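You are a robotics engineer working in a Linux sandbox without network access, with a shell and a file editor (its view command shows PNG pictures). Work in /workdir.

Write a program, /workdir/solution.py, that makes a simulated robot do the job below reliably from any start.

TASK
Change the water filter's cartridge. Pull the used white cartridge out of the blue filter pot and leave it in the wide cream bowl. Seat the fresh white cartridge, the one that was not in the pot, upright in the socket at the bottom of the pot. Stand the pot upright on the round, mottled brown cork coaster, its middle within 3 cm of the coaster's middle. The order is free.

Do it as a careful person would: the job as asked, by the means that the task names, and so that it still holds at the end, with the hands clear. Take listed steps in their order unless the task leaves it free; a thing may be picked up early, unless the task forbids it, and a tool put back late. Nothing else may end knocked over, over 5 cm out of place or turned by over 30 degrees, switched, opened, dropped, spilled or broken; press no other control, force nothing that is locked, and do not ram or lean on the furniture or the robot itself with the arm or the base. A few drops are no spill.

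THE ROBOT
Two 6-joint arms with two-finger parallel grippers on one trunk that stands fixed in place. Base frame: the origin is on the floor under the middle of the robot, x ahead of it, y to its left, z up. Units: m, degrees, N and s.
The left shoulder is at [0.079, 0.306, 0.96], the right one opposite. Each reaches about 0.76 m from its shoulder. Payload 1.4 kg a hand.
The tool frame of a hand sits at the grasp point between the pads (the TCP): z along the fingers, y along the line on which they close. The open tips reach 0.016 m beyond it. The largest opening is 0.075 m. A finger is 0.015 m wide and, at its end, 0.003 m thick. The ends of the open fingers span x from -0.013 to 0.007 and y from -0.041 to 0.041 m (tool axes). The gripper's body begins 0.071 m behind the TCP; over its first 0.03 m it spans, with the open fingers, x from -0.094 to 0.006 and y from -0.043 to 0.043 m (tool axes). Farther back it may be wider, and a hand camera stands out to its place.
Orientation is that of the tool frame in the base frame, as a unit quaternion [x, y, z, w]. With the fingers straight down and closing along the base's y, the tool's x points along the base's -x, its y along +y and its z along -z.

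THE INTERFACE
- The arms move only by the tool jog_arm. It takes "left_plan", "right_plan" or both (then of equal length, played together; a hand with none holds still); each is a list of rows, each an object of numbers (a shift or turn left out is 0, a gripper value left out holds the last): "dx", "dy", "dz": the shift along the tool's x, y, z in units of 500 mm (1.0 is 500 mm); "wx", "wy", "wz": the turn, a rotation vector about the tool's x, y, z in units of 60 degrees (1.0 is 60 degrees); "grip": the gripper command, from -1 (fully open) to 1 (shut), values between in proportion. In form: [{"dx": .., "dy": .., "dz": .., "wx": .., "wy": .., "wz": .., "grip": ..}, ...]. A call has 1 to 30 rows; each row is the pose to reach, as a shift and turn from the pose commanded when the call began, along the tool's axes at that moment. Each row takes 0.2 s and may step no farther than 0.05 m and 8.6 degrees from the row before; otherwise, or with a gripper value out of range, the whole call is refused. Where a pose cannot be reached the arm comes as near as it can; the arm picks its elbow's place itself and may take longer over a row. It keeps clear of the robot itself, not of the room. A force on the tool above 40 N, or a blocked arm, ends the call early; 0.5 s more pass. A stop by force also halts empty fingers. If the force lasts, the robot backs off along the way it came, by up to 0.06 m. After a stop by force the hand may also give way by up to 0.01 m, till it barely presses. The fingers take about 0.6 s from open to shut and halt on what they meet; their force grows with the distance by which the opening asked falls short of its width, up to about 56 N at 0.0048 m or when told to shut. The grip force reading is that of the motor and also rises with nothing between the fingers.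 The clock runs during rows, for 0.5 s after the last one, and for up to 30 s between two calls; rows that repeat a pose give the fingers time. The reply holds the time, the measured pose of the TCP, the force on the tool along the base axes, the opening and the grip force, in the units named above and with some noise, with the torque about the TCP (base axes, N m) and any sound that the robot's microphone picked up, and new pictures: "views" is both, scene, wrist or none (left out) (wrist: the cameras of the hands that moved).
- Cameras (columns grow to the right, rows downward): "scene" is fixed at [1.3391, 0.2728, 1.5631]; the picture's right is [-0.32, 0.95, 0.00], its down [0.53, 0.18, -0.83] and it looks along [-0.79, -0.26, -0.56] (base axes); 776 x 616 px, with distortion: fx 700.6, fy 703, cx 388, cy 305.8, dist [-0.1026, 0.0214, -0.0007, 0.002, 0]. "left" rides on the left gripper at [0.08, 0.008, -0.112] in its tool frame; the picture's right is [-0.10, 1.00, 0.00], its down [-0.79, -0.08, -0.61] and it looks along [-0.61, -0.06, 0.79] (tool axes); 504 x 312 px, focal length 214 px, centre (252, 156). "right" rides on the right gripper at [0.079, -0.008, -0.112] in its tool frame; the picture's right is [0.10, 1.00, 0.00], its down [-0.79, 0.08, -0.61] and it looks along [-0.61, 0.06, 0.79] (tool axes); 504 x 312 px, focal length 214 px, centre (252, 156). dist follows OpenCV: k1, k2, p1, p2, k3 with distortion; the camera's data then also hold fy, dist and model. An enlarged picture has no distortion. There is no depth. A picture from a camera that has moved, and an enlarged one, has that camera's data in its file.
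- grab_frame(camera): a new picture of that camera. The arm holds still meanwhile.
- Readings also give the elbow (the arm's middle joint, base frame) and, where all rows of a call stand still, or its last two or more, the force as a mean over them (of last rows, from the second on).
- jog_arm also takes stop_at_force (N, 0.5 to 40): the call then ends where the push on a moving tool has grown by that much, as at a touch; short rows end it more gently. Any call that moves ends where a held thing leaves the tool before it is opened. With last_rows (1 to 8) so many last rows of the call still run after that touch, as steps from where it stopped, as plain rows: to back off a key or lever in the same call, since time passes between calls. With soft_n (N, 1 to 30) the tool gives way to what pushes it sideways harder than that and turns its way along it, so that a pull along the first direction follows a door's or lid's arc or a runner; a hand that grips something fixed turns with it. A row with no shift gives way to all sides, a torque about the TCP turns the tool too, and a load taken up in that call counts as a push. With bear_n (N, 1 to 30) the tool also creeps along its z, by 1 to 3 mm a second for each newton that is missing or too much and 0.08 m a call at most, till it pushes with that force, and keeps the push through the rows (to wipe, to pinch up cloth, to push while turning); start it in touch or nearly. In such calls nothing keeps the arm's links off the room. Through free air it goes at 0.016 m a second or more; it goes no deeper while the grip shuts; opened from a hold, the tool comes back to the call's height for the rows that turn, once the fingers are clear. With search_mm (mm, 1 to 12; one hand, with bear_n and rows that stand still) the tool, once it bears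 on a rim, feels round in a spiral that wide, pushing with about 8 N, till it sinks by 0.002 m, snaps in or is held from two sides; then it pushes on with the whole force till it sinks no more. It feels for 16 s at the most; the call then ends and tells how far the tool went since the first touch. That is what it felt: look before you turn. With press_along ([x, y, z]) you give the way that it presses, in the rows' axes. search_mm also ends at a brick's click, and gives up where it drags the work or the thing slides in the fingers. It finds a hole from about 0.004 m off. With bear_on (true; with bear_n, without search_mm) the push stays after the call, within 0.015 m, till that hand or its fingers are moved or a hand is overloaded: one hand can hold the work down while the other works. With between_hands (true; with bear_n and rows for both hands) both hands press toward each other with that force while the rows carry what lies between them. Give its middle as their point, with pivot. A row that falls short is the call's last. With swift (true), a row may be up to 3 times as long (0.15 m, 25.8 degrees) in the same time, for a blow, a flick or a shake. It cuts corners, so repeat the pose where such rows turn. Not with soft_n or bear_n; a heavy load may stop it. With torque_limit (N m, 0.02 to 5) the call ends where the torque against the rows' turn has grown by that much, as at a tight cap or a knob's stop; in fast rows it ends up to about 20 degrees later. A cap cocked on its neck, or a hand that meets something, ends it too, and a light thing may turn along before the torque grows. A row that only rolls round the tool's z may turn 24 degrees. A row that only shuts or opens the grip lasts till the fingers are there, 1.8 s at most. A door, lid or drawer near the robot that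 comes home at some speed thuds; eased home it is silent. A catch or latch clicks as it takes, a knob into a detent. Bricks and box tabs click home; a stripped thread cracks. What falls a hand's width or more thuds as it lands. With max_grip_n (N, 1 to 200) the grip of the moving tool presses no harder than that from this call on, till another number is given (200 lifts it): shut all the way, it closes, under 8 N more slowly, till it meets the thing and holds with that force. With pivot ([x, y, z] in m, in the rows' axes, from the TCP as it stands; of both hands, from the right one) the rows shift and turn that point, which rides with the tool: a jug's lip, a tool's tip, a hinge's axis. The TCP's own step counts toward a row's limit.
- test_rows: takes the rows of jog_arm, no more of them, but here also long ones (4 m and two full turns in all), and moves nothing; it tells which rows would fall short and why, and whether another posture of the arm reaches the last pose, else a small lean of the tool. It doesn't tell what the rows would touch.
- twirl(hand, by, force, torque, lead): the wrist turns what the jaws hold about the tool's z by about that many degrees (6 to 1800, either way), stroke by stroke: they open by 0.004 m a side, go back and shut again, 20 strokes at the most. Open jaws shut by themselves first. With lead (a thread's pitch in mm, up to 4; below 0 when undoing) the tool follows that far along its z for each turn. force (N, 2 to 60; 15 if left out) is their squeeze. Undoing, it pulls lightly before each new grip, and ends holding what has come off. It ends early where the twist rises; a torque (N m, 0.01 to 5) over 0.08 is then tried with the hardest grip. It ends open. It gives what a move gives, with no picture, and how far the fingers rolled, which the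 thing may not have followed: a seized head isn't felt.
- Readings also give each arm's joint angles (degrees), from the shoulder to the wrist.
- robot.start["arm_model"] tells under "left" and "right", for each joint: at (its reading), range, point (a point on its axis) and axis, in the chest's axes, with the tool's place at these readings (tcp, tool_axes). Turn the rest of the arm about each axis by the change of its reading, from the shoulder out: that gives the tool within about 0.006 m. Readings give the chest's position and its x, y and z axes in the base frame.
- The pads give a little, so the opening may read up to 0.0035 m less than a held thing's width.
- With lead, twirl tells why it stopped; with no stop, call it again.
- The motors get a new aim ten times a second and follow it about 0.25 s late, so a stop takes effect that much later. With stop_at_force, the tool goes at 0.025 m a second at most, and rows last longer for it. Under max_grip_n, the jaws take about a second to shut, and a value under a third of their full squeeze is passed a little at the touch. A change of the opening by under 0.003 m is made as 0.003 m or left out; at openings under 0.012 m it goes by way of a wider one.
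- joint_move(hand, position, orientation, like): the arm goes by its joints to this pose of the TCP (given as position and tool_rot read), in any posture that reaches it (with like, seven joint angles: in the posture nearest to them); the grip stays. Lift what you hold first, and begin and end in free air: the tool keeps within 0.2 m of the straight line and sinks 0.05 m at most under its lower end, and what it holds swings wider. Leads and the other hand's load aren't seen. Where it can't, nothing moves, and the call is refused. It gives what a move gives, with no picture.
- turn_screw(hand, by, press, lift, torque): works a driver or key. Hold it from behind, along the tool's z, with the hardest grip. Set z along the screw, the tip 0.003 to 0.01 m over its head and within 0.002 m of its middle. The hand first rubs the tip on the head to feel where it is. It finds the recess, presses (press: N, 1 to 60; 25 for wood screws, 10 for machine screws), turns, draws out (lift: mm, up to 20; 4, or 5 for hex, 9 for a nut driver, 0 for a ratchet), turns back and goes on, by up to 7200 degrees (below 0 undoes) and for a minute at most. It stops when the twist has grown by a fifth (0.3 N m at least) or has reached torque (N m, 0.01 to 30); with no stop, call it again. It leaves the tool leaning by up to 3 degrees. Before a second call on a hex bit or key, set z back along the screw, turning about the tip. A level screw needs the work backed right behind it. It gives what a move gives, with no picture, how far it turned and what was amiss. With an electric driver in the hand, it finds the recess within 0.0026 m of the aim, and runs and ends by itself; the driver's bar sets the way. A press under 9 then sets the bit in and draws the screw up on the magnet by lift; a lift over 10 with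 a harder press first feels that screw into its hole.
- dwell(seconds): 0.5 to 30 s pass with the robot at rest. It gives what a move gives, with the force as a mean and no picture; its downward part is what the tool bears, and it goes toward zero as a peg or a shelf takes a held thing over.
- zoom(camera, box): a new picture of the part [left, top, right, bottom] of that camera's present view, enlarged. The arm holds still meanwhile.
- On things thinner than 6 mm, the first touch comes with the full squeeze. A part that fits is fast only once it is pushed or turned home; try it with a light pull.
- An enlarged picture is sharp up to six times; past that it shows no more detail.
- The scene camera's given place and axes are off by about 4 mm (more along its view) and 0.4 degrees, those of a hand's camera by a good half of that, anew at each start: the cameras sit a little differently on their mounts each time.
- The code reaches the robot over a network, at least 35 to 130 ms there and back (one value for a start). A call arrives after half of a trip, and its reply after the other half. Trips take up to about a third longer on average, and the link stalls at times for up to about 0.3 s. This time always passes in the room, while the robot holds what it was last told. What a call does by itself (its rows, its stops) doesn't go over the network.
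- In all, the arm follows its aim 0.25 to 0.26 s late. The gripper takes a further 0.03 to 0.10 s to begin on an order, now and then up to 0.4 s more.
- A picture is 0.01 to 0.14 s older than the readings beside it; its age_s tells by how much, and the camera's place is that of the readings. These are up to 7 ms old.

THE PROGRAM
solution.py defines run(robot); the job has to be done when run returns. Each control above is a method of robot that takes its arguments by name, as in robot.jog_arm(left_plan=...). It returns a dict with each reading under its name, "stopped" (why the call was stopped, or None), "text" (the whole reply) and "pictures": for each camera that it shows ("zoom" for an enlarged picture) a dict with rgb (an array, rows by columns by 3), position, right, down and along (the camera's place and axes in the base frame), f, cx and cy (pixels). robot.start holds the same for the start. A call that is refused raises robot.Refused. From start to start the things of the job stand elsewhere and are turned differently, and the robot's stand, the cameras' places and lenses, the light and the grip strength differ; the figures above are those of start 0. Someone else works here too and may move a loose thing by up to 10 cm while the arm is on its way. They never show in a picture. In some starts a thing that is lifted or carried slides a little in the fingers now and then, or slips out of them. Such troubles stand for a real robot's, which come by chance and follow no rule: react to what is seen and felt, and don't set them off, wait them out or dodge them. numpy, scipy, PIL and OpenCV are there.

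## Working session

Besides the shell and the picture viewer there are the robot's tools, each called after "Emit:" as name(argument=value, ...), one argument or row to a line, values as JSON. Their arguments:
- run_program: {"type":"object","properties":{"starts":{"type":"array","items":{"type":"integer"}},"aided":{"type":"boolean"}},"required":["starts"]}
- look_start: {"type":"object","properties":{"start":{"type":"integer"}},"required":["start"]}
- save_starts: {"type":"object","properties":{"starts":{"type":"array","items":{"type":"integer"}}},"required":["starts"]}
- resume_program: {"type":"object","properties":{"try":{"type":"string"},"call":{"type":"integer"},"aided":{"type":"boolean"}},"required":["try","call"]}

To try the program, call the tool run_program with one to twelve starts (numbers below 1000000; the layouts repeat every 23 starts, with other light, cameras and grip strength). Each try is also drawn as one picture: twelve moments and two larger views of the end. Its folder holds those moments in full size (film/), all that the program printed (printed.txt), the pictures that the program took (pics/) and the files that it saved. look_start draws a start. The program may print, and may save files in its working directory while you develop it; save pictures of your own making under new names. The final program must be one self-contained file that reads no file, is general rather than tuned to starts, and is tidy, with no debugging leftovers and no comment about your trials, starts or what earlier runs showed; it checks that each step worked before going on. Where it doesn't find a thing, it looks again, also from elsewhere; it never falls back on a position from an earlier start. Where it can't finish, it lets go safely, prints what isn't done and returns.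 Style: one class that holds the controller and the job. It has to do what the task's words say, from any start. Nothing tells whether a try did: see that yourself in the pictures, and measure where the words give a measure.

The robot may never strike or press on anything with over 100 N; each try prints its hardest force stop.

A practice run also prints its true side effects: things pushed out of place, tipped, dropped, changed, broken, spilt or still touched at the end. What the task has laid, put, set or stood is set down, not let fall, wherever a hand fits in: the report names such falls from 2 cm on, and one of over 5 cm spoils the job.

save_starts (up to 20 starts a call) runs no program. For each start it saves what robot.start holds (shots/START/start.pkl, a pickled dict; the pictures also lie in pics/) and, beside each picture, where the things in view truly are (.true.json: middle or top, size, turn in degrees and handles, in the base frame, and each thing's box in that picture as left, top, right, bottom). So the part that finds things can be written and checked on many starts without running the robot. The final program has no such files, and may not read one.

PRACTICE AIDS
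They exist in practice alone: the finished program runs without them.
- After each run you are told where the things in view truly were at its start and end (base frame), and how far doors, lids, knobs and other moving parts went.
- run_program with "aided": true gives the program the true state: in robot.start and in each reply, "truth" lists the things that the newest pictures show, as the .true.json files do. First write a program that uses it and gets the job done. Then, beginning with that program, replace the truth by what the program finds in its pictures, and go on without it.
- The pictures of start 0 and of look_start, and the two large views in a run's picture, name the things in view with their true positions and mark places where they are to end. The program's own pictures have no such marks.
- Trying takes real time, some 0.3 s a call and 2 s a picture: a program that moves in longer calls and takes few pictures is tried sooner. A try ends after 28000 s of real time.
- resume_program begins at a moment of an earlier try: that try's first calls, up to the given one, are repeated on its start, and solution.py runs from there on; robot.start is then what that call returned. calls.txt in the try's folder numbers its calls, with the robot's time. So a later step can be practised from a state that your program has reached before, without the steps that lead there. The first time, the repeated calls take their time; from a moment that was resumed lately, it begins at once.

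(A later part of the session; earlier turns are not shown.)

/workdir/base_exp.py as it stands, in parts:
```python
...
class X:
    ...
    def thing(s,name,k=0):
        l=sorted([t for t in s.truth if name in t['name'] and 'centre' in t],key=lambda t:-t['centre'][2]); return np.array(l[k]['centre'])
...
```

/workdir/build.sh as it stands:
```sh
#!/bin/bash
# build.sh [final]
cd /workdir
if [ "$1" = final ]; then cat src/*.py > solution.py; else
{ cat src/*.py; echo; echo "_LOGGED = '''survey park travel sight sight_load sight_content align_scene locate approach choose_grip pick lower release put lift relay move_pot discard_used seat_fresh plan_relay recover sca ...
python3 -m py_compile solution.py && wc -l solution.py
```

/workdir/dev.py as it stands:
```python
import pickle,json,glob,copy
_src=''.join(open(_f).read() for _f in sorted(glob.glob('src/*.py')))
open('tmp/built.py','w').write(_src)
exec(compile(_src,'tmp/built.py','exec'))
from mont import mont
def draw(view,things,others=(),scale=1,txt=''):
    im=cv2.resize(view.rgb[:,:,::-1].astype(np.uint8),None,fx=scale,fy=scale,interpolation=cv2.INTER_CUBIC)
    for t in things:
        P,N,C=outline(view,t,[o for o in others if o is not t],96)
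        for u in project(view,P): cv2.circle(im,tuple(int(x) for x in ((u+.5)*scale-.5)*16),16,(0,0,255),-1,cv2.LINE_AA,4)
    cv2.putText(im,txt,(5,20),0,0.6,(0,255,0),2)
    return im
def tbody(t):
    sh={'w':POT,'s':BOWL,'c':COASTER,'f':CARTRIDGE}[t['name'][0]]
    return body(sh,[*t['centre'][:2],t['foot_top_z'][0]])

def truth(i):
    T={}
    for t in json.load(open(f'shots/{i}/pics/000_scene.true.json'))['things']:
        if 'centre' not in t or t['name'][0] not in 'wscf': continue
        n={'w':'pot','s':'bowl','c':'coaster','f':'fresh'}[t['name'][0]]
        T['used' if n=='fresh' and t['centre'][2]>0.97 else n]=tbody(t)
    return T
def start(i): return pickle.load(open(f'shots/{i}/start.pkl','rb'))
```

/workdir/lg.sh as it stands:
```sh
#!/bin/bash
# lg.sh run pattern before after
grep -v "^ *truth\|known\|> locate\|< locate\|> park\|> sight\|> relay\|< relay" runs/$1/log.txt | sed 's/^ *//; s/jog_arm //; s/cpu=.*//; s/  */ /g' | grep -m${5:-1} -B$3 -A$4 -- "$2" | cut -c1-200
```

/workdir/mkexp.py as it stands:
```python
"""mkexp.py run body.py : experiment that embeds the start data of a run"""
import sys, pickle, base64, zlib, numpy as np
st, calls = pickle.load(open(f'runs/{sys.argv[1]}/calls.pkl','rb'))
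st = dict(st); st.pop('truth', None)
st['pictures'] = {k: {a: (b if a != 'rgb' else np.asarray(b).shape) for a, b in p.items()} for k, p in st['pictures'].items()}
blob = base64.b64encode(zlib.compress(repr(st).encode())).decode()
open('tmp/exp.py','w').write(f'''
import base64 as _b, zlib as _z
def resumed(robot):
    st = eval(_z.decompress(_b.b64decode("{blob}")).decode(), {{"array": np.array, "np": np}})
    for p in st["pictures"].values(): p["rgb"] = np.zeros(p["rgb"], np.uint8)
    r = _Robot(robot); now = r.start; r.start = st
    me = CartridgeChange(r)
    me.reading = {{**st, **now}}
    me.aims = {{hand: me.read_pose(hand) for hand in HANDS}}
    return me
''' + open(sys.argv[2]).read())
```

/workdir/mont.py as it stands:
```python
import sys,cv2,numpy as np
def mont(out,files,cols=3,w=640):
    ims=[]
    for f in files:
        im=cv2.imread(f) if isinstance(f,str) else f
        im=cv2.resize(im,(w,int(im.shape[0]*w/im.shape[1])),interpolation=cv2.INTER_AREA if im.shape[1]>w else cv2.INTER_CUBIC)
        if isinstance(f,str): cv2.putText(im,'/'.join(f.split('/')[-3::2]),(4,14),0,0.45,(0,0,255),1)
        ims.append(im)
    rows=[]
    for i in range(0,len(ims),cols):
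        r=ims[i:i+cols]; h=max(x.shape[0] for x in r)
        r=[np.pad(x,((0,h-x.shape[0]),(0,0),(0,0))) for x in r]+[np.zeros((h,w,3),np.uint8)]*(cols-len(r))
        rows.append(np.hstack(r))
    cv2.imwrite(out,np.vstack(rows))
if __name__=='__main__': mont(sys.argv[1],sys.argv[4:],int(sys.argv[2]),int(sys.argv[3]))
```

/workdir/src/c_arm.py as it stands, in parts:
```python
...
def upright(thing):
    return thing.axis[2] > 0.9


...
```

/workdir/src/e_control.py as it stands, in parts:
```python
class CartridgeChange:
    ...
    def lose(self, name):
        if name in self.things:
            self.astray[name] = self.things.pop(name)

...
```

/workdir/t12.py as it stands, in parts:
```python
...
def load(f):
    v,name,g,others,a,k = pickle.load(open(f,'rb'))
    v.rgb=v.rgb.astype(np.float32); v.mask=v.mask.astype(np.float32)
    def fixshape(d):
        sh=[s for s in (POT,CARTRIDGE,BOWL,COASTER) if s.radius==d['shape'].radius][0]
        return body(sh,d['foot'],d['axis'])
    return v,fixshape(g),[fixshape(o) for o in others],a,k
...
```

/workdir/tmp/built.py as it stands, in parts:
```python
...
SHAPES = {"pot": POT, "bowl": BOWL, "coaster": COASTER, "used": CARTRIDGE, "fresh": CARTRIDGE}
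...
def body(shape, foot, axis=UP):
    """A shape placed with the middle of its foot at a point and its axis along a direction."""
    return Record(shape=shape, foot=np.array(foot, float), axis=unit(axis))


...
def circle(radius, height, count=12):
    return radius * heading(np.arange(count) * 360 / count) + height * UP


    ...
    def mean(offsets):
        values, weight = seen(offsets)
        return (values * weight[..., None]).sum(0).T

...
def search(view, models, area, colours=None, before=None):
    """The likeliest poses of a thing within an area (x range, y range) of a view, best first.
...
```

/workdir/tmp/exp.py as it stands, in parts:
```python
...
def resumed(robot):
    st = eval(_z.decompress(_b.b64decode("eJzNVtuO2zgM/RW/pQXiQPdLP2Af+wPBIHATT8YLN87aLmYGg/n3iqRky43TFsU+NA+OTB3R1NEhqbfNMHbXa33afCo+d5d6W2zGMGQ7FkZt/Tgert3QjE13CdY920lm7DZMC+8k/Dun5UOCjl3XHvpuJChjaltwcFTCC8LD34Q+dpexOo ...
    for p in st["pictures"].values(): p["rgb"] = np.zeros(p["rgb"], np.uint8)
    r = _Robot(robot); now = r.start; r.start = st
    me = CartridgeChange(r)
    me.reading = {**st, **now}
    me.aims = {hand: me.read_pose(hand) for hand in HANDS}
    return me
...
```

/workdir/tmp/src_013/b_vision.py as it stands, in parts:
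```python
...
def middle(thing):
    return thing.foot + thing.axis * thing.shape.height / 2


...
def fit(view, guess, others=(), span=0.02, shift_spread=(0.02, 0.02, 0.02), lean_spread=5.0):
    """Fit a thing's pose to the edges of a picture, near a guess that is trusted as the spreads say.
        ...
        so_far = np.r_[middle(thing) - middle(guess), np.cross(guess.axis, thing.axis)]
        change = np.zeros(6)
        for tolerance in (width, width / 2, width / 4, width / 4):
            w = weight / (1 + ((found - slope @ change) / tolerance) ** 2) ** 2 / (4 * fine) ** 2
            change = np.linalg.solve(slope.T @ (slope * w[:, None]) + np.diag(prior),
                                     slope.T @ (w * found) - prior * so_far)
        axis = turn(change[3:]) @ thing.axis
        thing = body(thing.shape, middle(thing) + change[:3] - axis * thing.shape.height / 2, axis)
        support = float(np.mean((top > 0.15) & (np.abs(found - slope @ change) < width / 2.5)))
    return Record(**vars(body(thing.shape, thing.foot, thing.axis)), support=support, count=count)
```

```bash
cd /workdir && ./lg.sh 013_start12 "used cartridge slipped" 32 24; grep -n "" runs/013_start12/calls.txt | sed -n 80,100p
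```

```text
> travel left ([0.3048 0.414 1.13 ] z=[ 0.5826 0.2717 -0.766 ])
#63 left n=13 t=82.1 p=[0.305, 0.4136, 1.129] F=[-2.5, -2.0, -5.5] w=0.0399 g=0.0 
> survey
fit[19] pot d=[-0.6525 -3.5271 -0.3259] lean=0.2 sup=0.75 n=222
fit[20] bowl d=[0.0223 0.122 0.1557] lean=0.8 sup=0.98 n=95
fit[21] used d=[-0.0037 -0.0172 -0.5085] lean=0.4 sup=0.97 n=189
< survey [] 
> discard_used
> pick used plan_bowl
> approach used plan_bowl
> choose_grip used plan_bowl
< choose_grip {cost=0.6321, hand=left, pose=([0.4063 0.2039 1.022 ] z=[ 0.7382 -0.2048 -0.6428]), height=0.0820, opening=0.0400} 
> travel left ([0.4063 0.2039 1.072 ] z=[ 0.6194 -0.1718 -0.766 ])
#67 left n=11 t=86.4 p=[0.4035, 0.207, 1.0699] F=[-2.7, 1.5, -2.3] w=0.0399 g=0.1 
fit[22] pot d=[-1.6266 -3.0229 -0.0572] lean=0.3 sup=0.88 n=154
< sight view drop=0.5 twist=[ 1.7135 -0.4504 0. ] thing=<[0.404 0.2005 0.92 ] [0. 0. 1.]> 
fit[23] used d=[-1.1653 -0.8911 -0.8665] lean=2.1 sup=0.92 n=101
> choose_grip used plan_bowl ['left']
< choose_grip {cost=0.4740, hand=left, pose=([0.4056 0.1984 1.0211] z=[ 0.6785 -0.199 -0.7071]), height=0.0820, opening=0.0400} 
> travel left ([0.3784 0.2064 1.0494] z=[ 0.6785 -0.199 -0.7071]) 0.0200
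#69 left n=6 t=88.7 p=[0.3801, 0.2073, 1.0499] F=[2.9, 0.0, 1.7] w=0.0399 g=0.1 
fit[24] pot d=[-1.1523 0.4118 -1.1766] lean=0.9 sup=0.76 n=160
< sight view drop=-0.3 twist=[ 1.5642 -1.2985 0. ] thing=<[0.4046 0.2 0.92 ] [0. 0. 1.]> 
> choose_grip used plan_bowl ['left'] {cost=0.4740, hand=left, pose=([0.4056 0.1984 1.0211] z=[ 0.6785 -0.199 -0.7071]), height=0.0820, opening=0.0400}
< choose_grip {cost=0.4860, hand=left, pose=([0.4062 0.198 1.0211] z=[ 0.6784 -0.1995 -0.7071]), height=0.0820, opening=0.0400} 
#71 left n=6 t=90.7 p=[0.3918, 0.2021, 1.0365] F=[-0.5, 0.4, 2.1] w=0.0399 g=0.2 
#72 left n=7 t=92.7 p=[0.4057, 0.198, 1.0196] F=[-0.6, 2.2, 0.4] w=0.0399 g=0.1 
< approach {cost=0.4860, hand=left, pose=([0.4062 0.198 1.0211] z=[ 0.6784 -0.1995 -0.7071]), height=0.0820, opening=0.0400} 
#73 left n=3 t=94.0 p=[0.4057, 0.1979, 1.0196] F=[0.1, 0.8, 2.0] w=0.0168 g=52.7 
> lift left
#74 left n=8 t=96.2 p=[0.404, 0.1983, 1.0477] F=[-3.4, 1.0, -3.2] w=0.0168 g=53.0 
#75 left n=6 t=98.0 p=[0.4076, 0.1984, 1.0823] F=[0.8, 0.2, -0.3] w=0.0 g=40.8 stopped in row 5 (left hand): the held thing left the tool; the commanded pose is now the measured one
! lift: RuntimeError('the used cartridge slipped out of the fingers')
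! pick: RuntimeError('the used cartridge slipped out of the fingers')
! discard_used: RuntimeError('the used cartridge slipped out of the fingers')
> recover
> travel left ([0.3048 0.414 1.13 ] z=[ 0.5826 0.2717 -0.766 ])
#76 left n=12 t=101.1 p=[0.3042, 0.4139, 1.1288] F=[-0.5, -1.4, -3.7] w=0.0 g=40.8 
> survey
fit[25] pot d=[ 1.754 3.8695 -0.2898] lean=0.3 sup=0.74 n=222
fit[26] bowl d=[-0.045 -0.058 0.0851] lean=0.8 sup=0.98 n=95
fit[27] used d=[ 0.0047 0.0139 -0.5081] lean=0.4 sup=0.97 n=189
fit[28] used d=[-10.7147 5.7226 1.5051] lean=2.6 sup=0.48 n=77
fit[29] used d=[-10.6437 10.2351 0.8028] lean=6.7 sup=0.40 n=106
fit[30] used d=[-1.4029 1.7222 4.662 ] lean=7.3 sup=0.37 n=154
< survey ['used'] 
> travel left ([0.2337 0.5067 1.13 ] z=[ 0.4132 0.4924 -0.766 ])
#84 left n=7 t=118.5 p=[0.233, 0.5055, 1.1298] F=[0.8, -1.4, -2.3] w=0.0 g=40.6 
> travel right ([ 0.2337 -0.5069 1.13 ] z=[ 0.4132 -0.4924 -0.766 ])
#85 right n=7 t=120.5 p=[0.2363, -0.5074, 1.1368] F=[1.6, -0.8, 3.1] w=0.075 g=0.0 
> survey
fit[31] pot d=[ 0.0119 0.0052 -0.2867] lean=0.3 sup=0.74 n=222
fit[32] bowl d=[ 0.0178 -0.0199 0.0678] lean=0.8 sup=0.98 n=95
fit[33] used d=[ 0.0012 0.0142 -0.5067] lean=0.4 sup=0.97 n=189
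fit[34] used d=[10.4513 -4.265 -1.8263] lean=0.9 sup=0.42 n=116
fit[35] used d=[-10.0435 6.8069 0.7427] lean=2.4 sup=0.47 n=62
fit[36] used d=[ 0.2524 0.9106 -0.6842] lean=2.6 sup=0.42 n=109
80:80 101.7 s grab_frame
81:81 103.2 s zoom
82:82 103.4 s zoom
83:83 116.3 s zoom
84:84 118.5 s jog_arm
85:85 120.5 s jog_arm
86:86 120.6 s zoom
87:87 120.8 s zoom
88:88 120.9 s zoom
89:89 121.1 s grab_frame
90:90 122.5 s zoom
91:91 122.8 s zoom
92:92 123.0 s zoom
93:93 135.7 s zoom
94:94 135.9 s zoom
95:95 140.3 s jog_arm
96:96 142.1 s jog_arm
97:97 143.9 s jog_arm
98:98 145.6 s jog_arm
99:99 149.1 s jog_arm
100:100 149.1 s zoom
```

```bash
cd /workdir && grep -n "known" runs/013_start12/log.txt | sed -n 16,28p; cat > tmp/mkstate.py <<'E'
"""mkstate.py run call [lost names...] : experiment that goes on with the things known before that call"""
import sys, re, os
run, call, lost = sys.argv[1], int(sys.argv[2]), sys.argv[3:]
known = {}; block = False; ground = None
for l in open(f'runs/{run}/log.txt'):
    m = re.match(r"\s*#(\d+) ", l)
    if m and int(m[1]) > call: break
    m = re.search(r"known (\w+) <\[(.*?)\] \[(.*?)\]>", l)
    if m:
        if not block and known and ground is None: ground = dict(known)
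        known[m[1]] = ([float(x) for x in m[2].split()], [float(x) for x in m[3].split()])
    block = bool(m)
open('tmp/e_state.py', 'w').write(f'''
def run(robot):
    me = resumed(robot)
    me.things = {{n: body(SHAPES[n], *v) for n, v in {known!r}.items()}}
    for n, v in {ground!r}.items():
        me.ground += list((np.array(v[0]) + circle(SHAPES[n].outer[1][0], 0.0))[:, :2])
    for n in {lost!r}: me.lose(n)
    try:
        me.run()
    except Exception:
        print(_tb.format_exc()[-900:])
''')
os.system(f'python3 mkexp.py {run} tmp/e_state.py && ./build.sh tmp/exp.py')
E
python3 tmp/mkstate.py 013_start12 75 used; cat tmp/e_state.py
```

```text
211:   known pot <[0.4063 0.2039 0.92  ] [0. 0. 1.]>
212:   known bowl <[0.7465 0.256  0.914 ] [0. 0. 1.]>
213:   known coaster <[0.4034 0.2072 0.914 ] [0. 0. 1.]>
214:   known fresh <[ 0.5951 -0.0406  0.914 ] [0. 0. 1.]>
215:   known used <[0.4063 0.2039 0.94  ] [0. 0. 1.]>
275:   known pot <[0.4064 0.2039 0.92  ] [0. 0. 1.]>
276:   known bowl <[0.7464 0.2559 0.914 ] [0. 0. 1.]>
277:   known coaster <[0.4034 0.2072 0.914 ] [0. 0. 1.]>
278:   known fresh <[ 0.5951 -0.0406  0.914 ] [0. 0. 1.]>
308:   known pot <[0.4064 0.2039 0.92  ] [0. 0. 1.]>
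309:   known bowl <[0.7464 0.2559 0.914 ] [0. 0. 1.]>
310:   known coaster <[0.4034 0.2072 0.914 ] [0. 0. 1.]>
311:   known fresh <[ 0.5951 -0.0406  0.914 ] [0. 0. 1.]>
1739 solution.py

def run(robot):
    me = resumed(robot)
    me.things = {n: body(SHAPES[n], *v) for n, v in {'pot': ([0.4063, 0.2039, 0.92], [0.0, 0.0, 1.0]), 'bowl': ([0.7465, 0.256, 0.914], [0.0, 0.0, 1.0]), 'coaster': ([0.4034, 0.2072, 0.914], [0.0, 0.0, 1.0]), 'fresh': ([0.5951, -0.0406, 0.914], [0.0, 0.0, 1.0]), 'used': ([0.4063, 0.2039, 0.94], [0.0, 0.0, 1.0])}.items()}
    for n, v in {'pot': ([0.4376, 0.0064, 0.914], [0.0, 0.0, 1.0]), 'bowl': ([0.7512, 0.2592, 0.914], [0.0, 0.0, 1.0]), 'coaster': ([0.4081, 0.2106, 0.914], [0.0, 0.0, 1.0]), 'fresh': ([0.5998, -0.0373, 0.914], [0.0, 0.0, 1.0]), 'used': ([0.4376, 0.0064, 0.934], [0.0, 0.0, 1.0])}.items():
        me.ground += list((np.array(v[0]) + circle(SHAPES[n].outer[1][0], 0.0))[:, :2])
    for n in ['used']: me.lose(n)
    try:
        me.run()
    except Exception:
        print(_tb.format_exc()[-900:])
```

Emit:
resume_program(
  try="013_start12",
  call=75,
  aided=true,
)

```text
start 12: the program ran to its end; ended at 1139 s after 742 calls; force stops 0; side effects: none; picture: runs/019_start12/film.png
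truly, at the start (base frame, m): filter cartridge middle [0.436, 0.0, 0.978], turned -90.0 degrees; stoneware fruit bowl middle [0.746, 0.256, 0.948], turned -113.0 degrees; filter cartridge middle [0.599, -0.042, 0.958], turned -139.0 degrees; water filter pot middle [0.436, 0.0, 0.976], turned -90.0 degrees; cork coaster middle [0.404, 0.204, 0.917], turned -26.0 degrees
truly, at the end (base frame, m): filter cartridge middle [0.413, 0.236, 0.983], turned -62.0 degrees; stoneware fruit bowl middle [0.746, 0.256, 0.948], turned -113.0 degrees; filter cartridge middle [0.414, 0.011, 0.958], turned -169.0 degrees; water filter pot middle [0.403, 0.216, 0.982], turned -84.0 degrees
truly, parts that move: island top drawer slides from 0 (shut) to 440 (open) mm: 0 at the start, 0 to 0 on the way, 0 at the end
Trouble: the used cartridge is out of reach.
Trouble: the used cartridge is out of reach.
Trouble: the used cartridge is out of reach.
Trouble: the used cartridge is out of reach.
Trouble: the fresh cartridge slipped out of the fingers.
Trouble: the cartridge does not go into the socket.
Trouble: the pot is not where it was seen.
Trouble: the pot is not where it was seen.
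Trouble: the used cartridge is out of reach.
Trouble: the used cartridge is out of reach.
Trouble: the used cartridge is out of reach.
Trouble: the used cartridge is out of reach.
Trouble: the fresh cartridge is not where it was seen.
Trouble: the fresh cartridge slipped out of the fingers.
Trouble: the pot is not where it was seen.
Trouble: the pot is not where it was seen.
Not done: the used cartridge is not in the bowl.
Not done: the fresh cartridge is not in the socket.
```

```bash
cd /workdir; ./lg.sh 019_start12 "> survey" 3 130 | cut -c1-170
```

```text
> recover
> travel left ([0.3048 0.414 1.13 ] z=[ 0.5826 0.2717 -0.766 ])
#1 left n=12 t=101.1 p=[0.3046, 0.4139, 1.1344] F=[-0.8, -1.9, -3.8] w=0.0 g=40.6 
> survey
fit[1] pot d=[ 4.864 3.3305 -0.2466] lean=0.3 sup=0.76 n=222
fit[2] bowl d=[ 4.6363 3.1444 -0.1722] lean=0.8 sup=0.98 n=95
fit[3] coaster d=[0. 0. 0.] lean=0.0 sup=0.00 n=0
fit[4] used d=[ 4.7731 3.3169 -0.5185] lean=0.4 sup=0.97 n=189
fit[5] used d=[-0.1402 -5.3718 -0.0164] lean=0.1 sup=0.17 n=144
fit[6] used d=[-6.3866 9.3526 -0.7745] lean=5.2 sup=0.50 n=68
fit[7] used d=[-3.7223 7.0277 -2.0865] lean=3.1 sup=0.48 n=84
fit[8] used d=[11.4504 2.703 3.0487] lean=7.7 sup=0.35 n=149
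fit[9] used d=[ -5.1966 -13.3349 -6.2258] lean=8.8 sup=0.33 n=180
fit[10] used d=[ 3.0622 10.3701 -4.6619] lean=10.5 sup=0.18 n=132
fit[11] used d=[-2.8087 0.0548 0.8204] lean=1.1 sup=0.66 n=132
fit[12] used d=[3.0933 0.0916 0.8188] lean=1.1 sup=0.61 n=142
fit[13] used d=[-1.8441 -0.5331 0.3422] lean=1.9 sup=0.42 n=196
< survey [] 
> discard_used
> plan_relay used plan_bowl 100.0000
> pick used plan_bowl
> approach used plan_bowl
> choose_grip used plan_bowl
! choose_grip: RuntimeError('the used cartridge is out of reach')
! approach: RuntimeError('the used cartridge is out of reach')
! pick: RuntimeError('the used cartridge is out of reach')
! discard_used: RuntimeError('the used cartridge is out of reach')
> recover
> survey
fit[14] pot d=[-0.0443 -0.0195 -0.2764] lean=0.3 sup=0.75 n=222
fit[15] bowl d=[-0.1396 -0.1359 -0.2265] lean=0.8 sup=0.98 n=95
fit[16] coaster d=[0. 0. 0.] lean=0.0 sup=0.00 n=0
fit[17] used d=[-0.0213 -0.0064 -0.5048] lean=0.4 sup=0.97 n=189
fit[18] used d=[-0.5105 0.1111 0.7965] lean=1.0 sup=0.70 n=126
fit[19] used d=[-5.9726 8.4904 0.9543] lean=7.4 sup=0.38 n=76
fit[20] used d=[ -4.5309 -10.9703 -6.2532] lean=8.7 sup=0.32 n=180
fit[21] used d=[ 2.1992 -2.4979 -0.6636] lean=3.0 sup=0.17 n=147
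fit[22] used d=[-2.8677 -2.08 -8.4299] lean=11.3 sup=0.28 n=163
fit[23] used d=[1.0205 0.1375 0.8427] lean=1.1 sup=0.58 n=149
fit[24] used d=[-9.9948 -1.9625 -1.0069] lean=2.3 sup=0.20 n=193
fit[25] used d=[10.9597 0.6097 3.0356] lean=4.1 sup=0.46 n=196
< survey [] 
> discard_used
> plan_relay used plan_bowl 100.0000
> pick used plan_bowl
> approach used plan_bowl
> choose_grip used plan_bowl
! choose_grip: RuntimeError('the used cartridge is out of reach')
! approach: RuntimeError('the used cartridge is out of reach')
! pick: RuntimeError('the used cartridge is out of reach')
! discard_used: RuntimeError('the used cartridge is out of reach')
> recover
> survey
fit[26] pot d=[ 0.013 0.0414 -0.2528] lean=0.3 sup=0.74 n=222
fit[27] bowl d=[-0.0011 0.0079 -0.2074] lean=0.8 sup=0.98 n=95
fit[28] coaster d=[0. 0. 0.] lean=0.0 sup=0.00 n=0
fit[29] used d=[-0.0008 -0.0074 -0.5061] lean=0.4 sup=0.97 n=189
fit[30] used d=[-1.2525 0.0656 0.82 ] lean=1.1 sup=0.68 n=127
fit[31] used d=[-3.0147 0.0344 1.4089] lean=2.4 sup=0.52 n=60
fit[32] used d=[-3.2747 7.5456 0.9711] lean=2.3 sup=0.45 n=82
fit[33] used d=[-10.2838 -3.5349 5.1194] lean=8.7 sup=0.30 n=132
fit[34] used d=[ 1.3986 -2.3809 0.2709] lean=5.2 sup=0.03 n=146
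fit[35] used d=[-3.9599 -9.3267 -6.4316] lean=8.9 sup=0.33 n=180
fit[36] used d=[-4.745 0.781 3.077] lean=4.0 sup=0.51 n=167
fit[37] used d=[ 2.5567 -1.6727 5.6584] lean=7.7 sup=0.34 n=154
fit[38] used d=[7.41 0.0495 0.8429] lean=1.1 sup=0.56 n=155
< survey [] 
> discard_used
> plan_relay used plan_bowl 100.0000
> pick used plan_bowl
> approach used plan_bowl
> choose_grip used plan_bowl
! choose_grip: RuntimeError('the used cartridge is out of reach')
! approach: RuntimeError('the used cartridge is out of reach')
! pick: RuntimeError('the used cartridge is out of reach')
! discard_used: RuntimeError('the used cartridge is out of reach')
> recover
> survey
fit[39] pot d=[-0.0157 -0.0351 -0.2737] lean=0.3 sup=0.74 n=222
fit[40] bowl d=[ 0.0051 -0.0206 -0.2392] lean=0.8 sup=0.98 n=95
fit[41] coaster d=[0. 0. 0.] lean=0.0 sup=0.00 n=0
fit[42] used d=[-0.0009 0.0009 -0.5073] lean=0.4 sup=0.97 n=189
fit[43] used d=[0.4077 0.0839 0.7996] lean=1.1 sup=0.67 n=128
fit[44] used d=[-8.0246 4.4501 0.1758] lean=3.9 sup=0.53 n=60
fit[45] used d=[-3.2549 -6.6277 -1.609 ] lean=5.5 sup=0.14 n=141
fit[46] used d=[ -4.648 -11.0114 -5.8482] lean=8.2 sup=0.30 n=180
fit[47] used d=[ -3.8281 -0.9753 -10.5719] lean=14.2 sup=0.29 n=181
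fit[48] used d=[-4.5333 0.7671 3.0908] lean=4.0 sup=0.51 n=167
fit[49] used d=[-12.4809 -1.9778 -0.8283] lean=2.3 sup=0.21 n=193
fit[50] used d=[7.7273 0.0419 0.8452] lean=1.1 sup=0.57 n=155
< survey [] 
> discard_used
> plan_relay used plan_bowl 100.0000
> pick used plan_bowl
> approach used plan_bowl
> choose_grip used plan_bowl
! choose_grip: RuntimeError('the used cartridge is out of reach')
! approach: RuntimeError('the used cartridge is out of reach')
! pick: RuntimeError('the used cartridge is out of reach')
! discard_used: RuntimeError('the used cartridge is out of reach')
> recover
> survey
fit[51] pot d=[ 0.0186 -0.0087 -0.2707] lean=0.3 sup=0.74 n=222
fit[52] bowl d=[-0.0119 -0.0178 -0.258 ] lean=0.8 sup=0.98 n=95
fit[53] coaster d=[0. 0. 0.] lean=0.0 sup=0.00 n=0
fit[54] used d=[ 0.0037 0.0035 -0.5047] lean=0.4 sup=0.97 n=189
fit[55] used d=[-0.6753 0.0745 0.8137] lean=1.1 sup=0.68 n=128
fit[56] used d=[2.2329 3.9776 3.0449] lean=8.0 sup=0.34 n=77
fit[57] used d=[-2.8712 7.3618 1.7378] lean=2.4 sup=0.52 n=82
fit[58] used d=[-2.2644 -3.517 -6.8162] lean=9.2 sup=0.40 n=182
fit[59] used d=[-0.5067 -4.5301 -3.6385] lean=6.6 sup=0.14 n=145
fit[60] used d=[ -7.3513 3.712 -10.5598] lean=14.4 sup=0.30 n=184
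fit[61] used d=[-1.6221 0.7606 3.0775] lean=4.0 sup=0.51 n=168
fit[62] used d=[ 5.2913 -0.0024 0.8412] lean=1.1 sup=0.58 n=149
fit[63] used d=[ 2.188 -1.6956 5.6396] lean=7.6 sup=0.34 n=154
< survey [] 
> seat_fresh
> pick fresh plan_socket
> approach fresh plan_socket
> choose_grip fresh plan_socket
< choose_grip {cost=0.5082, hand=left, pose=([ 0.5999 -0.0373 0.996 ] z=[ 0.7834 -0.2394 -0.5736]), height=0.0820, opening=0.0400} 
#75 left n=3 t=231.3 p=[0.3047, 0.4144, 1.1363] F=[-1.3, -0.2, -0.1] w=0.0399 g=0.1 
> travel left ([ 0.5146 -0.0086 1.086 ] z=[ 0.7834 -0.2394 -0.5736])
#76 left n=19 t=235.9 p=[0.5139, -0.0046, 1.093] F=[-4.2, 4.3, -3.0] w=0.0399 g=0.1 
fit[64] used d=[ -7.2637 -5.2086 -10.7454] lean=2.5 sup=0.87 n=128
< sight view drop=-2.4 twist=[ 1.5686 -0.8884 0. ] thing=<[ 0.6004 -0.0417 0.914 ] [0. 0. 1.]> 
> choose_grip fresh plan_socket ['left']
< choose_grip {cost=0.7369, hand=left, pose=([ 0.6004 -0.0417 0.996 ] z=[ 0.6924 -0.4378 -0.5736]), height=0.0820, opening=0.0400} 
> travel left ([ 0.5727 -0.0242 1.0189] z=[ 0.6924 -0.4378 -0.5736]) 0.0200
#78 left n=8 t=238.2 p=[0.5697, -0.0239, 1.0203] F=[-7.1, 3.2, -1.7] w=0.0399 g=0.1 
fit[65] used d=[-1.8747 5.9348 3.0078] lean=0.4 sup=0.93 n=155
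< sight view drop=0.8 twist=[ 1.5042 -1.3163 0. ] thing=<[ 0.5991 -0.0363 0.914 ] [0. 0. 1.]> 
> choose_grip fresh plan_socket ['left'] {cost=0.7369, hand=left, pose=([ 0.6004 -0.0417 0.996 ] z=[ 0.6924 -0.4378 -0.5736]), height=0.0820, opening=0.0400}
< choose_grip {cost=0.4110, hand=left, pose=([ 0.5991 -0.0363 0.996 ] z=[ 0.695 -0.4335 -0.5736]), height=0.0820, opening=0.0400} 
```

View /workdir/runs/019_start12/film.png

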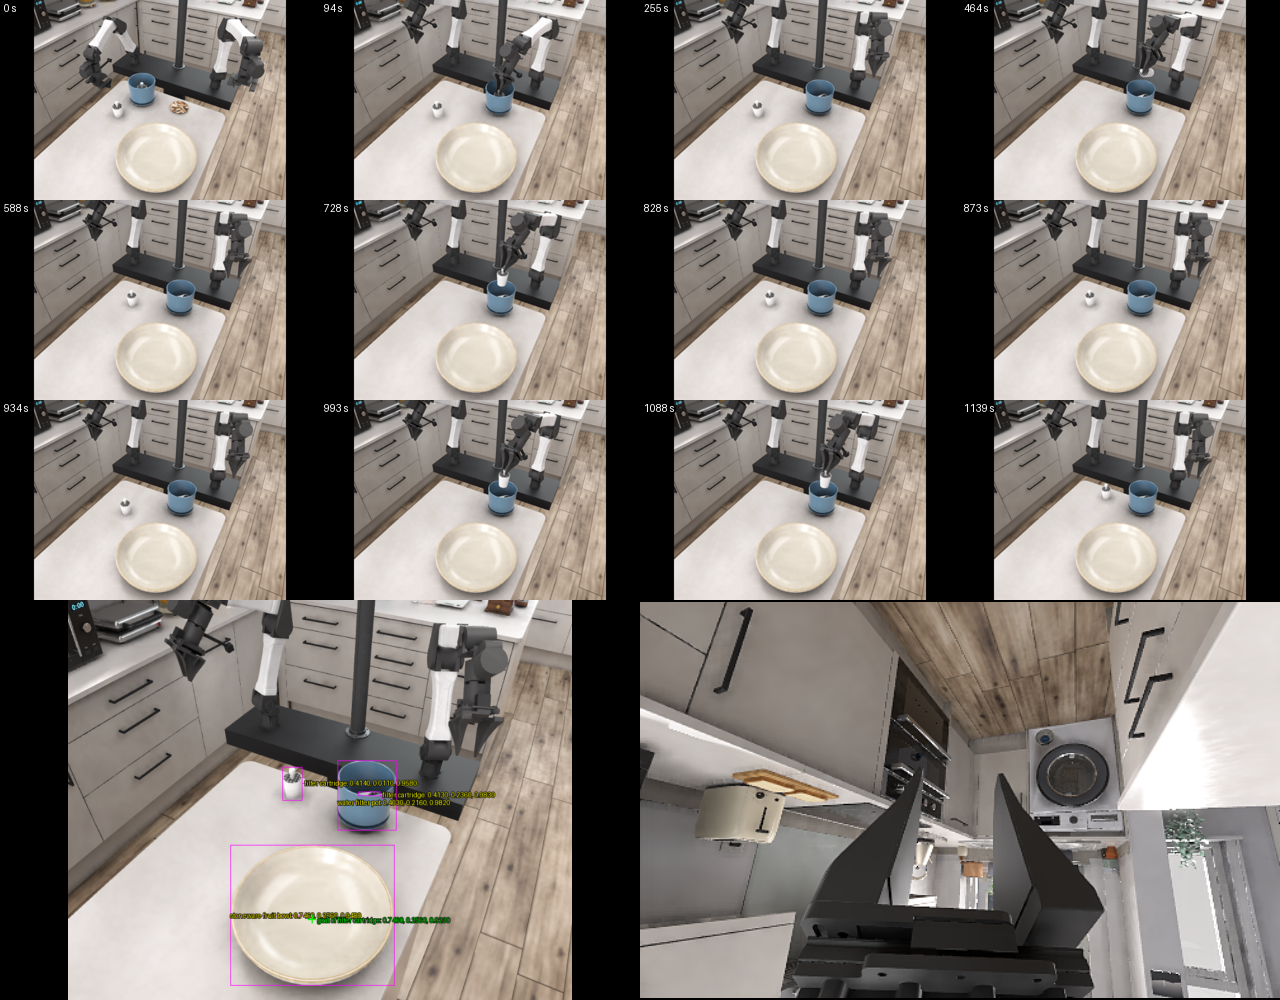

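```bash
cd /workdir && grep -m6 "known" runs/019_start12/log.txt; python3 mont.py tmp/m.png 4 450 runs/019_start12/fit_00{5,6,7,8,9}.jpg runs/019_start12/fit_01{0,1,2}.jpg; cat t12.py; ls runs/019_start12/pics | head -30
```

```text
   known pot <[0.4112 0.2072 0.92  ] [0. 0. 1.]>
   known bowl <[0.7511 0.2591 0.914 ] [0. 0. 1.]>
   known coaster <[0.4034 0.2072 0.914 ] [0. 0. 1.]>
   known fresh <[ 0.5999 -0.0373  0.914 ] [0. 0. 1.]>
   known used <[0.6621 0.4472 0.934 ] [-0.0079 -0.995   0.0993]>
   known pot <[0.4111 0.2072 0.92  ] [0. 0. 1.]>
from dev import *
import sys,re
np.set_printoptions(precision=1, suppress=True, linewidth=200)
def load(f):
    v,name,g,others,a,k = pickle.load(open(f,'rb'))
    v.rgb=v.rgb.astype(np.float32); v.mask=v.mask.astype(np.float32)
    def fixshape(d):
        sh=[s for s in (POT,CARTRIDGE,BOWL,COASTER) if s.radius==d['shape'].radius][0]
        return body(sh,d['foot'],d['axis'])
    return v,fixshape(g),[fixshape(o) for o in others],a,k
if __name__=='__main__':
  for f in sorted(glob.glob('runs/013_*/fit_*.pkl')):
    if 'start15' in f or 'start12' in f: continue
    v,g,o,a,k=load(f)
    if a[0]==0.012 and a[-1]==8.0:
        out=f[9:-4]
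        for span in (0.012,0.0):
            s=fit(v,g,o,span,*a[1:])
            out+=f" | sup={s.support:.2f} n={s.count:3d} m={s.support*s.count:5.0f} d={(s.foot+KNOB*s.axis-g.foot-KNOB*g.axis)*1000} lean={angle_between(s.axis,g.axis):4.1f}"
        print(out)
095_zoom.json
095_zoom.png
096_zoom.json
096_zoom.png
097_zoom.json
097_zoom.png
098_scene.json
098_scene.png
099_zoom.json
099_zoom.png
100_scene.json
100_scene.png
101_zoom.json
101_zoom.png
102_zoom.json
102_zoom.png
103_zoom.json
103_zoom.png
104_zoom.json
104_zoom.png
105_zoom.json
105_zoom.png
106_zoom.json
106_zoom.png
107_zoom.json
107_zoom.png
109_zoom.json
109_zoom.png
110_zoom.json
110_zoom.png
```

View /workdir/tmp/m.png

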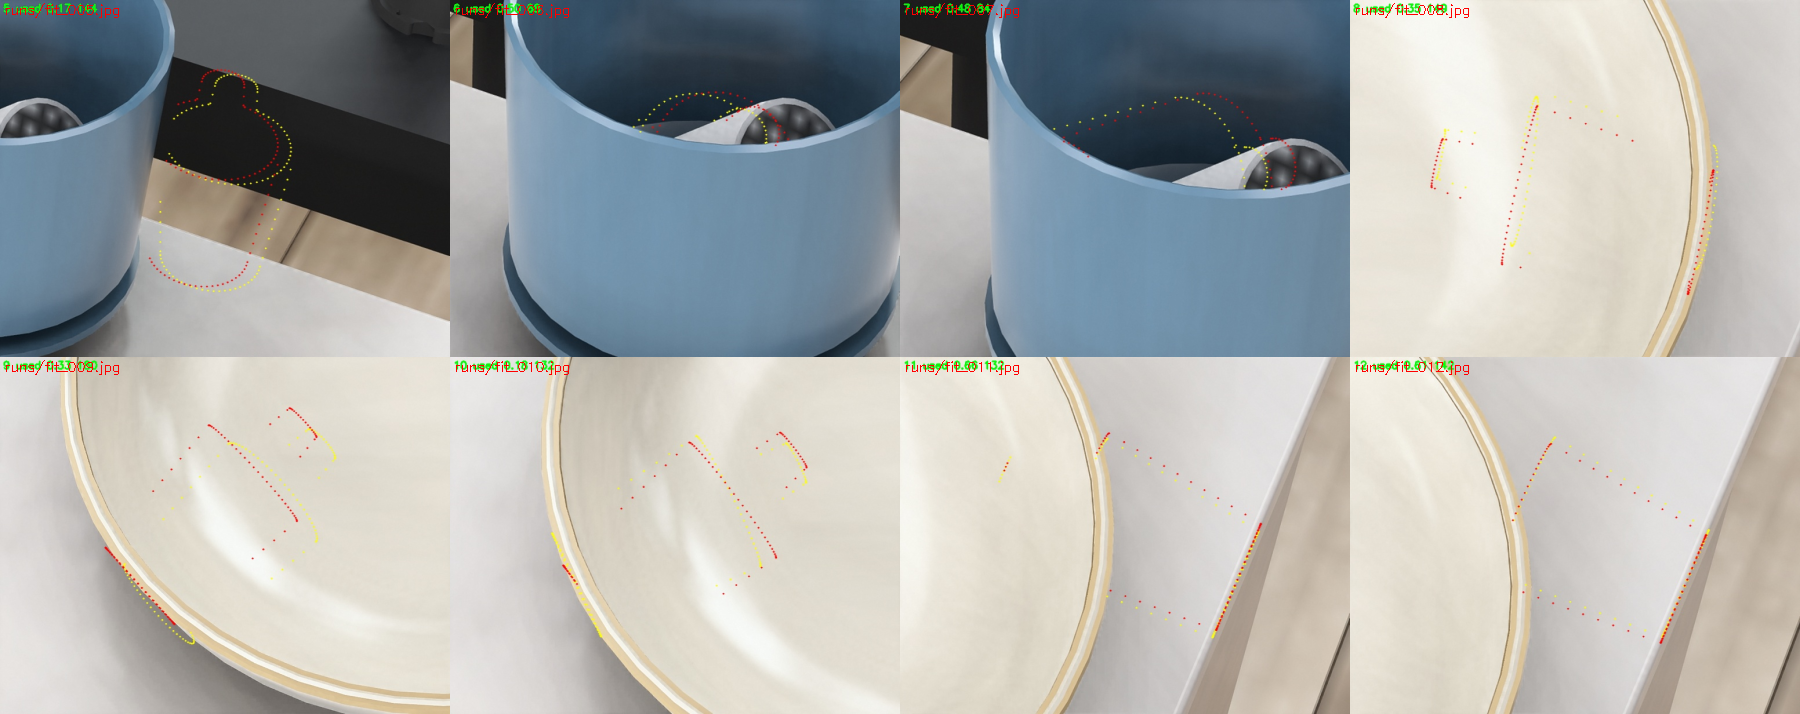

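```bash
cd /workdir && python3 - <<'E'
p='src/b_vision.py'; s=open(p).read()
old='''        support = float(np.mean((top > 0.15) & (np.abs(found - slope @ change) < width / 2.5)))
'''
new='''        crowd = (np.linalg.norm(pixels[:, None] - pixels, axis=-1) < 0.2 * thing.shape.radius * scale).sum(1)
        support = float(np.average((top > 0.15) & (np.abs(found - slope @ change) < width / 2.5), weights=1 / crowd))
'''
assert old in s
open(p,'w').write(s.replace(old,new))
E
cat > t13.py <<'E'
from t12 import *
rows=[]
for run in sys.argv[1:]:
    log=open(f'runs/{run}/log.txt').read()
    for m in re.finditer(r"fit\[(\d+)\] (\w+) .*? sup=([\d.]+) n=(\d+)",log):
        if int(m[1])>70: break
        v,g,o,a,k=load(f'runs/{run}/fit_{int(m[1]):03d}.pkl')
        s=fit(v,g,o,*a,**k)
        cam='scene' if v.eye[2]>1.5 else 'hand'
        kind='up' if upright(g) else 'lying'
        if len(a)>2 and a[2]==8.0: kind='load'
        rows.append((run,int(m[1]),m[2],cam,kind,float(m[3]),s.support,s.count,middle(s)))
pickle.dump(rows,open('tmp/sup.pkl','wb'))
E
time python3 t13.py $(ls runs | grep -E "^013" | grep -v start15) 019_start12 016_start15
python3 - <<'E'
import pickle, numpy as np, collections
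rows=pickle.load(open('/workdir/tmp/sup.pkl','rb'))
g=collections.defaultdict(list)
for r in rows: g[r[2:5]].append(r)
for k,v in sorted(g.items()):
    a=np.array([(r[5],r[6]) for r in v]); good=a[:,0]>=0.7
    print(k,len(v),'old>=.7:',good.sum(), 'new pct', np.percentile(a[good,1],[0,5,25,50]).round(2) if good.any() else '', 'old pct',np.percentile(a[good,0],[0,5,25,50]).round(2) if good.any() else '', '| rest new max',np.sort(a[~good,1])[-6:].round(2))
for r in rows:
    if r[2]=='used' and (0.55<r[5]<0.85 or 0.5<r[6]<0.8): print(r[:6],round(r[6],2),r[7],r[8].round(3))
E
```

```text
('bowl', 'scene', 'up') 102 old>=.7: 102 new pct [0.86 0.91 0.95 0.98] old pct [0.86 0.91 0.95 0.98] | rest new max []
('coaster', 'scene', 'up') 51 old>=.7: 40 new pct [0.77 0.8  0.86 0.94] old pct [0.79 0.8  0.88 0.94] | rest new max [0.   0.   0.   0.49 0.68 0.68]
('pot', 'hand', 'up') 98 old>=.7: 82 new pct [0.74 0.75 0.81 0.85] old pct [0.7  0.72 0.76 0.81] | rest new max [0.75 0.75 0.76 0.77 0.8  0.81]
('pot', 'scene', 'up') 103 old>=.7: 95 new pct [0.7  0.74 0.76 0.81] old pct [0.71 0.73 0.75 0.81] | rest new max [0.58 0.61 0.62 0.63 0.68 0.68]
('used', 'hand', 'load') 77 old>=.7: 74 new pct [0.64 0.76 0.83 0.9 ] old pct [0.7  0.76 0.85 0.92] | rest new max [0.57 0.71 0.73]
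('used', 'hand', 'lying') 7 old>=.7: 7 new pct [0.89 0.89 0.91 0.94] old pct [0.89 0.9  0.94 0.94] | rest new max []
('used', 'hand', 'up') 70 old>=.7: 65 new pct [0.68 0.77 0.82 0.86] old pct [0.78 0.81 0.86 0.91] | rest new max [0.15 0.2  0.28 0.31 0.35]
('used', 'scene', 'lying') 98 old>=.7: 10 new pct [0.32 0.46 0.94 0.97] old pct [0.7  0.8  0.96 0.96] | rest new max [0.47 0.49 0.49 0.51 0.53 0.53]
('used', 'scene', 'up') 121 old>=.7: 116 new pct [0.77 0.77 0.92 0.95] old pct [0.75 0.75 0.92 0.94] | rest new max [0.   0.13 0.18 0.21 0.42]
('013_start0', 21, 'used', 'hand', 'load', 0.86) 0.76 147 [0.715 0.101 0.994]
('013_start0', 27, 'used', 'hand', 'up', 0.81) 0.87 150 [ 0.73  -0.247  0.958]
('013_start0', 30, 'used', 'hand', 'load', 0.77) 0.89 124 [0.348 0.022 1.085]
('013_start0', 31, 'used', 'hand', 'load', 0.79) 0.88 122 [0.412 0.092 1.104]
('013_start1', 26, 'used', 'hand', 'up', 0.84) 0.68 140 [ 0.608 -0.037  0.945]
('013_start1', 27, 'used', 'hand', 'up', 0.83) 0.91 177 [ 0.617 -0.038  0.96 ]
('013_start1', 30, 'used', 'hand', 'load', 0.73) 0.8 129 [0.312 0.107 1.089]
('013_start1', 31, 'used', 'hand', 'load', 0.79) 0.82 127 [0.365 0.169 1.11 ]
('013_start11', 27, 'used', 'hand', 'up', 0.83) 0.91 170 [ 0.668 -0.217  0.959]
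('013_start13', 28, 'used', 'hand', 'up', 0.78) 0.84 166 [ 0.662 -0.168  0.959]
('013_start13', 30, 'used', 'hand', 'load', 0.84) 0.83 138 [0.571 0.015 0.995]
('013_start14', 4, 'used', 'scene', 'up', 0.75) 0.77 197 [ 0.681 -0.256  0.958]
('013_start14', 14, 'used', 'scene', 'up', 0.75) 0.77 197 [ 0.681 -0.256  0.958]
('013_start14', 15, 'used', 'scene', 'up', 0.75) 0.77 197 [ 0.681 -0.256  0.958]
('013_start14', 16, 'used', 'scene', 'lying', 0.64) 0.28 132 [ 0.423 -0.213  0.938]
('013_start14', 26, 'used', 'scene', 'up', 0.75) 0.77 197 [ 0.686 -0.255  0.958]
('013_start14', 27, 'used', 'scene', 'up', 0.75) 0.77 197 [ 0.686 -0.255  0.958]
('013_start14', 28, 'used', 'scene', 'lying', 0.92) 0.64 96 [ 0.361 -0.321  0.938]
('013_start14', 30, 'used', 'scene', 'lying', 0.61) 0.43 160 [ 0.339 -0.25   0.938]
('013_start14', 36, 'used', 'scene', 'up', 0.75) 0.77 197 [ 0.686 -0.255  0.958]
('013_start14', 37, 'used', 'scene', 'up', 0.75) 0.77 197 [ 0.686 -0.255  0.958]
('013_start14', 45, 'used', 'hand', 'load', 0.84) 0.72 141 [0.698 0.087 0.994]
('013_start14', 48, 'used', 'scene', 'up', 0.75) 0.77 197 [ 0.686 -0.255  0.958]
('013_start14', 49, 'used', 'scene', 'up', 0.75) 0.77 197 [ 0.686 -0.255  0.958]
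('013_start14', 62, 'used', 'hand', 'load', 0.77) 0.82 129 [ 4.730e-01 -1.000e-03  1.104e+00]
('013_start18', 21, 'used', 'hand', 'load', 0.86) 0.76 159 [0.684 0.308 0.991]
('013_start18', 28, 'used', 'hand', 'load', 0.7) 0.64 89 [ 0.639 -0.009  0.986]
('013_start18', 30, 'used', 'hand', 'load', 0.6) 0.71 86 [0.358 0.217 1.113]
('013_start18', 31, 'used', 'hand', 'load', 0.74) 0.69 85 [0.36  0.216 1.134]
('013_start18', 35, 'used', 'hand', 'load', 0.75) 0.83 130 [ 0.637 -0.008  0.985]
('013_start18', 48, 'used', 'hand', 'load', 0.81) 0.87 79 [ 0.695 -0.036  0.981]
('013_start18', 55, 'used', 'hand', 'up', 0.79) 0.85 160 [0.54  0.011 0.957]
('013_start18', 58, 'used', 'hand', 'load', 0.85) 0.8 157 [0.355 0.222 1.09 ]
('013_start19', 22, 'used', 'hand', 'load', 0.78) 0.78 126 [0.694 0.003 1.001]
('013_start19', 32, 'used', 'hand', 'load', 0.84) 0.87 134 [ 0.426 -0.11   1.103]
('013_start4', 32, 'used', 'hand', 'load', 0.87) 0.79 159 [0.427 0.065 1.114]
('013_start4', 34, 'used', 'hand', 'load', 0.8) 0.8 161 [0.686 0.319 0.996]
('013_start4', 39, 'used', 'hand', 'up', 0.9) 0.77 132 [0.758 0.004 0.961]
('013_start4', 44, 'used', 'scene', 'up', 0.82) 0.8 189 [0.688 0.328 0.965]
('013_start4', 46, 'used', 'hand', 'up', 0.82) 0.83 105 [ 0.722 -0.038  0.958]
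('013_start4', 47, 'used', 'hand', 'load', 0.81) 0.85 79 [ 0.713 -0.042  0.988]
('013_start4', 53, 'used', 'hand', 'up', 0.89) 0.79 148 [0.621 0.098 0.952]
('013_start6', 26, 'used', 'hand', 'up', 0.87) 0.76 148 [ 0.711 -0.152  0.955]
('013_start6', 27, 'used', 'hand', 'up', 0.83) 0.81 150 [ 0.713 -0.155  0.959]
('013_start6', 45, 'used', 'hand', 'up', 0.85) 0.76 147 [ 0.469 -0.012  0.956]
('013_start6', 46, 'used', 'hand', 'up', 0.82) 0.86 187 [ 0.468 -0.013  0.96 ]
('013_start8', 26, 'used', 'hand', 'load', 0.6) 0.73 75 [0.507 0.219 1.137]
('013_start8', 36, 'used', 'hand', 'load', 0.66) 0.57 80 [0.759 0.229 0.991]
('013_start8', 41, 'used', 'hand', 'up', 0.89) 0.76 148 [ 0.715 -0.018  0.959]
('013_start8', 49, 'used', 'hand', 'up', 0.83) 0.82 150 [0.58  0.02  0.959]
('013_start8', 50, 'used', 'hand', 'up', 0.8) 0.78 187 [0.581 0.024 0.959]
('019_start12', 11, 'used', 'scene', 'lying', 0.66) 0.29 132 [0.662 0.403 0.938]
('019_start12', 12, 'used', 'scene', 'lying', 0.61) 0.28 142 [0.638 0.404 0.938]
('019_start12', 18, 'used', 'scene', 'lying', 0.7) 0.32 126 [0.661 0.404 0.938]
('019_start12', 23, 'used', 'scene', 'lying', 0.58) 0.28 149 [0.628 0.404 0.938]
('019_start12', 30, 'used', 'scene', 'lying', 0.68) 0.3 127 [0.66  0.403 0.938]
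('019_start12', 31, 'used', 'scene', 'lying', 0.52) 0.53 60 [0.426 0.207 0.985]
('019_start12', 38, 'used', 'scene', 'lying', 0.56) 0.24 155 [0.622 0.404 0.938]
('019_start12', 43, 'used', 'scene', 'lying', 0.67) 0.3 128 [0.66  0.404 0.938]
('019_start12', 44, 'used', 'scene', 'lying', 0.53) 0.51 60 [0.428 0.207 0.985]
('019_start12', 50, 'used', 'scene', 'lying', 0.57) 0.26 155 [0.623 0.404 0.938]
('019_start12', 55, 'used', 'scene', 'lying', 0.68) 0.3 128 [0.66  0.404 0.938]
('019_start12', 57, 'used', 'scene', 'lying', 0.52) 0.53 82 [0.411 0.195 0.986]
('019_start12', 62, 'used', 'scene', 'lying', 0.58) 0.28 149 [0.628 0.404 0.938]
('019_start12', 70, 'used', 'scene', 'lying', 0.69) 0.31 127 [0.658 0.404 0.938]
('016_start15', 21, 'used', 'hand', 'load', 0.82) 0.82 80 [ 0.805 -0.283  0.97 ]
('016_start15', 43, 'used', 'hand', 'up', 0.88) 0.77 137 [ 0.433 -0.128  0.964]
real	1m9.286s
user	1m5.726s
sys	0m2.425s
```

```bash
cd /workdir && python3 mont.py tmp/m.png 4 450 runs/013_start14/fit_02{6,8}.jpg runs/013_start14/fit_030.jpg runs/013_start4/fit_044.jpg; ./lg.sh 013_start14 "fit\[26\]" 4 12
```

```text
fit[22] pot d=[12.9983 -2.8555 0.2035] lean=0.3 sup=0.12 n=220
fit[23] pot d=[-0.5187 -1.3285 -0.3053] lean=0.7 sup=0.86 n=222
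fit[24] bowl d=[ 0.0334 0.0151 -2.8152] lean=0.6 sup=1.00 n=95
fit[25] coaster d=[ 0.3352 -0.4287 -0.2287] lean=1.2 sup=0.89 n=72
fit[26] used d=[-0.0204 -0.0107 -0.1555] lean=0.5 sup=0.75 n=197
fit[27] used d=[-0.1962 0.0823 -0.1543] lean=0.5 sup=0.75 n=197
fit[28] used d=[-0.543 -1.793 19.4363] lean=25.7 sup=0.92 n=96
fit[29] used d=[ 0.0813 13.6305 1.702 ] lean=2.5 sup=0.51 n=130
fit[30] used d=[-2.3072 3.9907 5.9342] lean=9.5 sup=0.61 n=160
< survey [] 
> move_pot
> pick pot plan_coaster
> approach pot plan_coaster
> choose_grip pot plan_coaster
< choose_grip {cost=0.0468, hand=right, pose=([ 0.4828 -0.0916 1.025 ] z=[ 0.6396 0.3014 -0.7071]), height=None, opening=0.0400} 
#55 right n=3 t=97.2 p=[0.3057, -0.4134, 1.1346] F=[0.6, -1.2, -1.4] w=0.04 g=0.1 
> travel right ([ 0.4286 -0.1173 1.095 ] z=[ 0.6396 0.3014 -0.7071])
```

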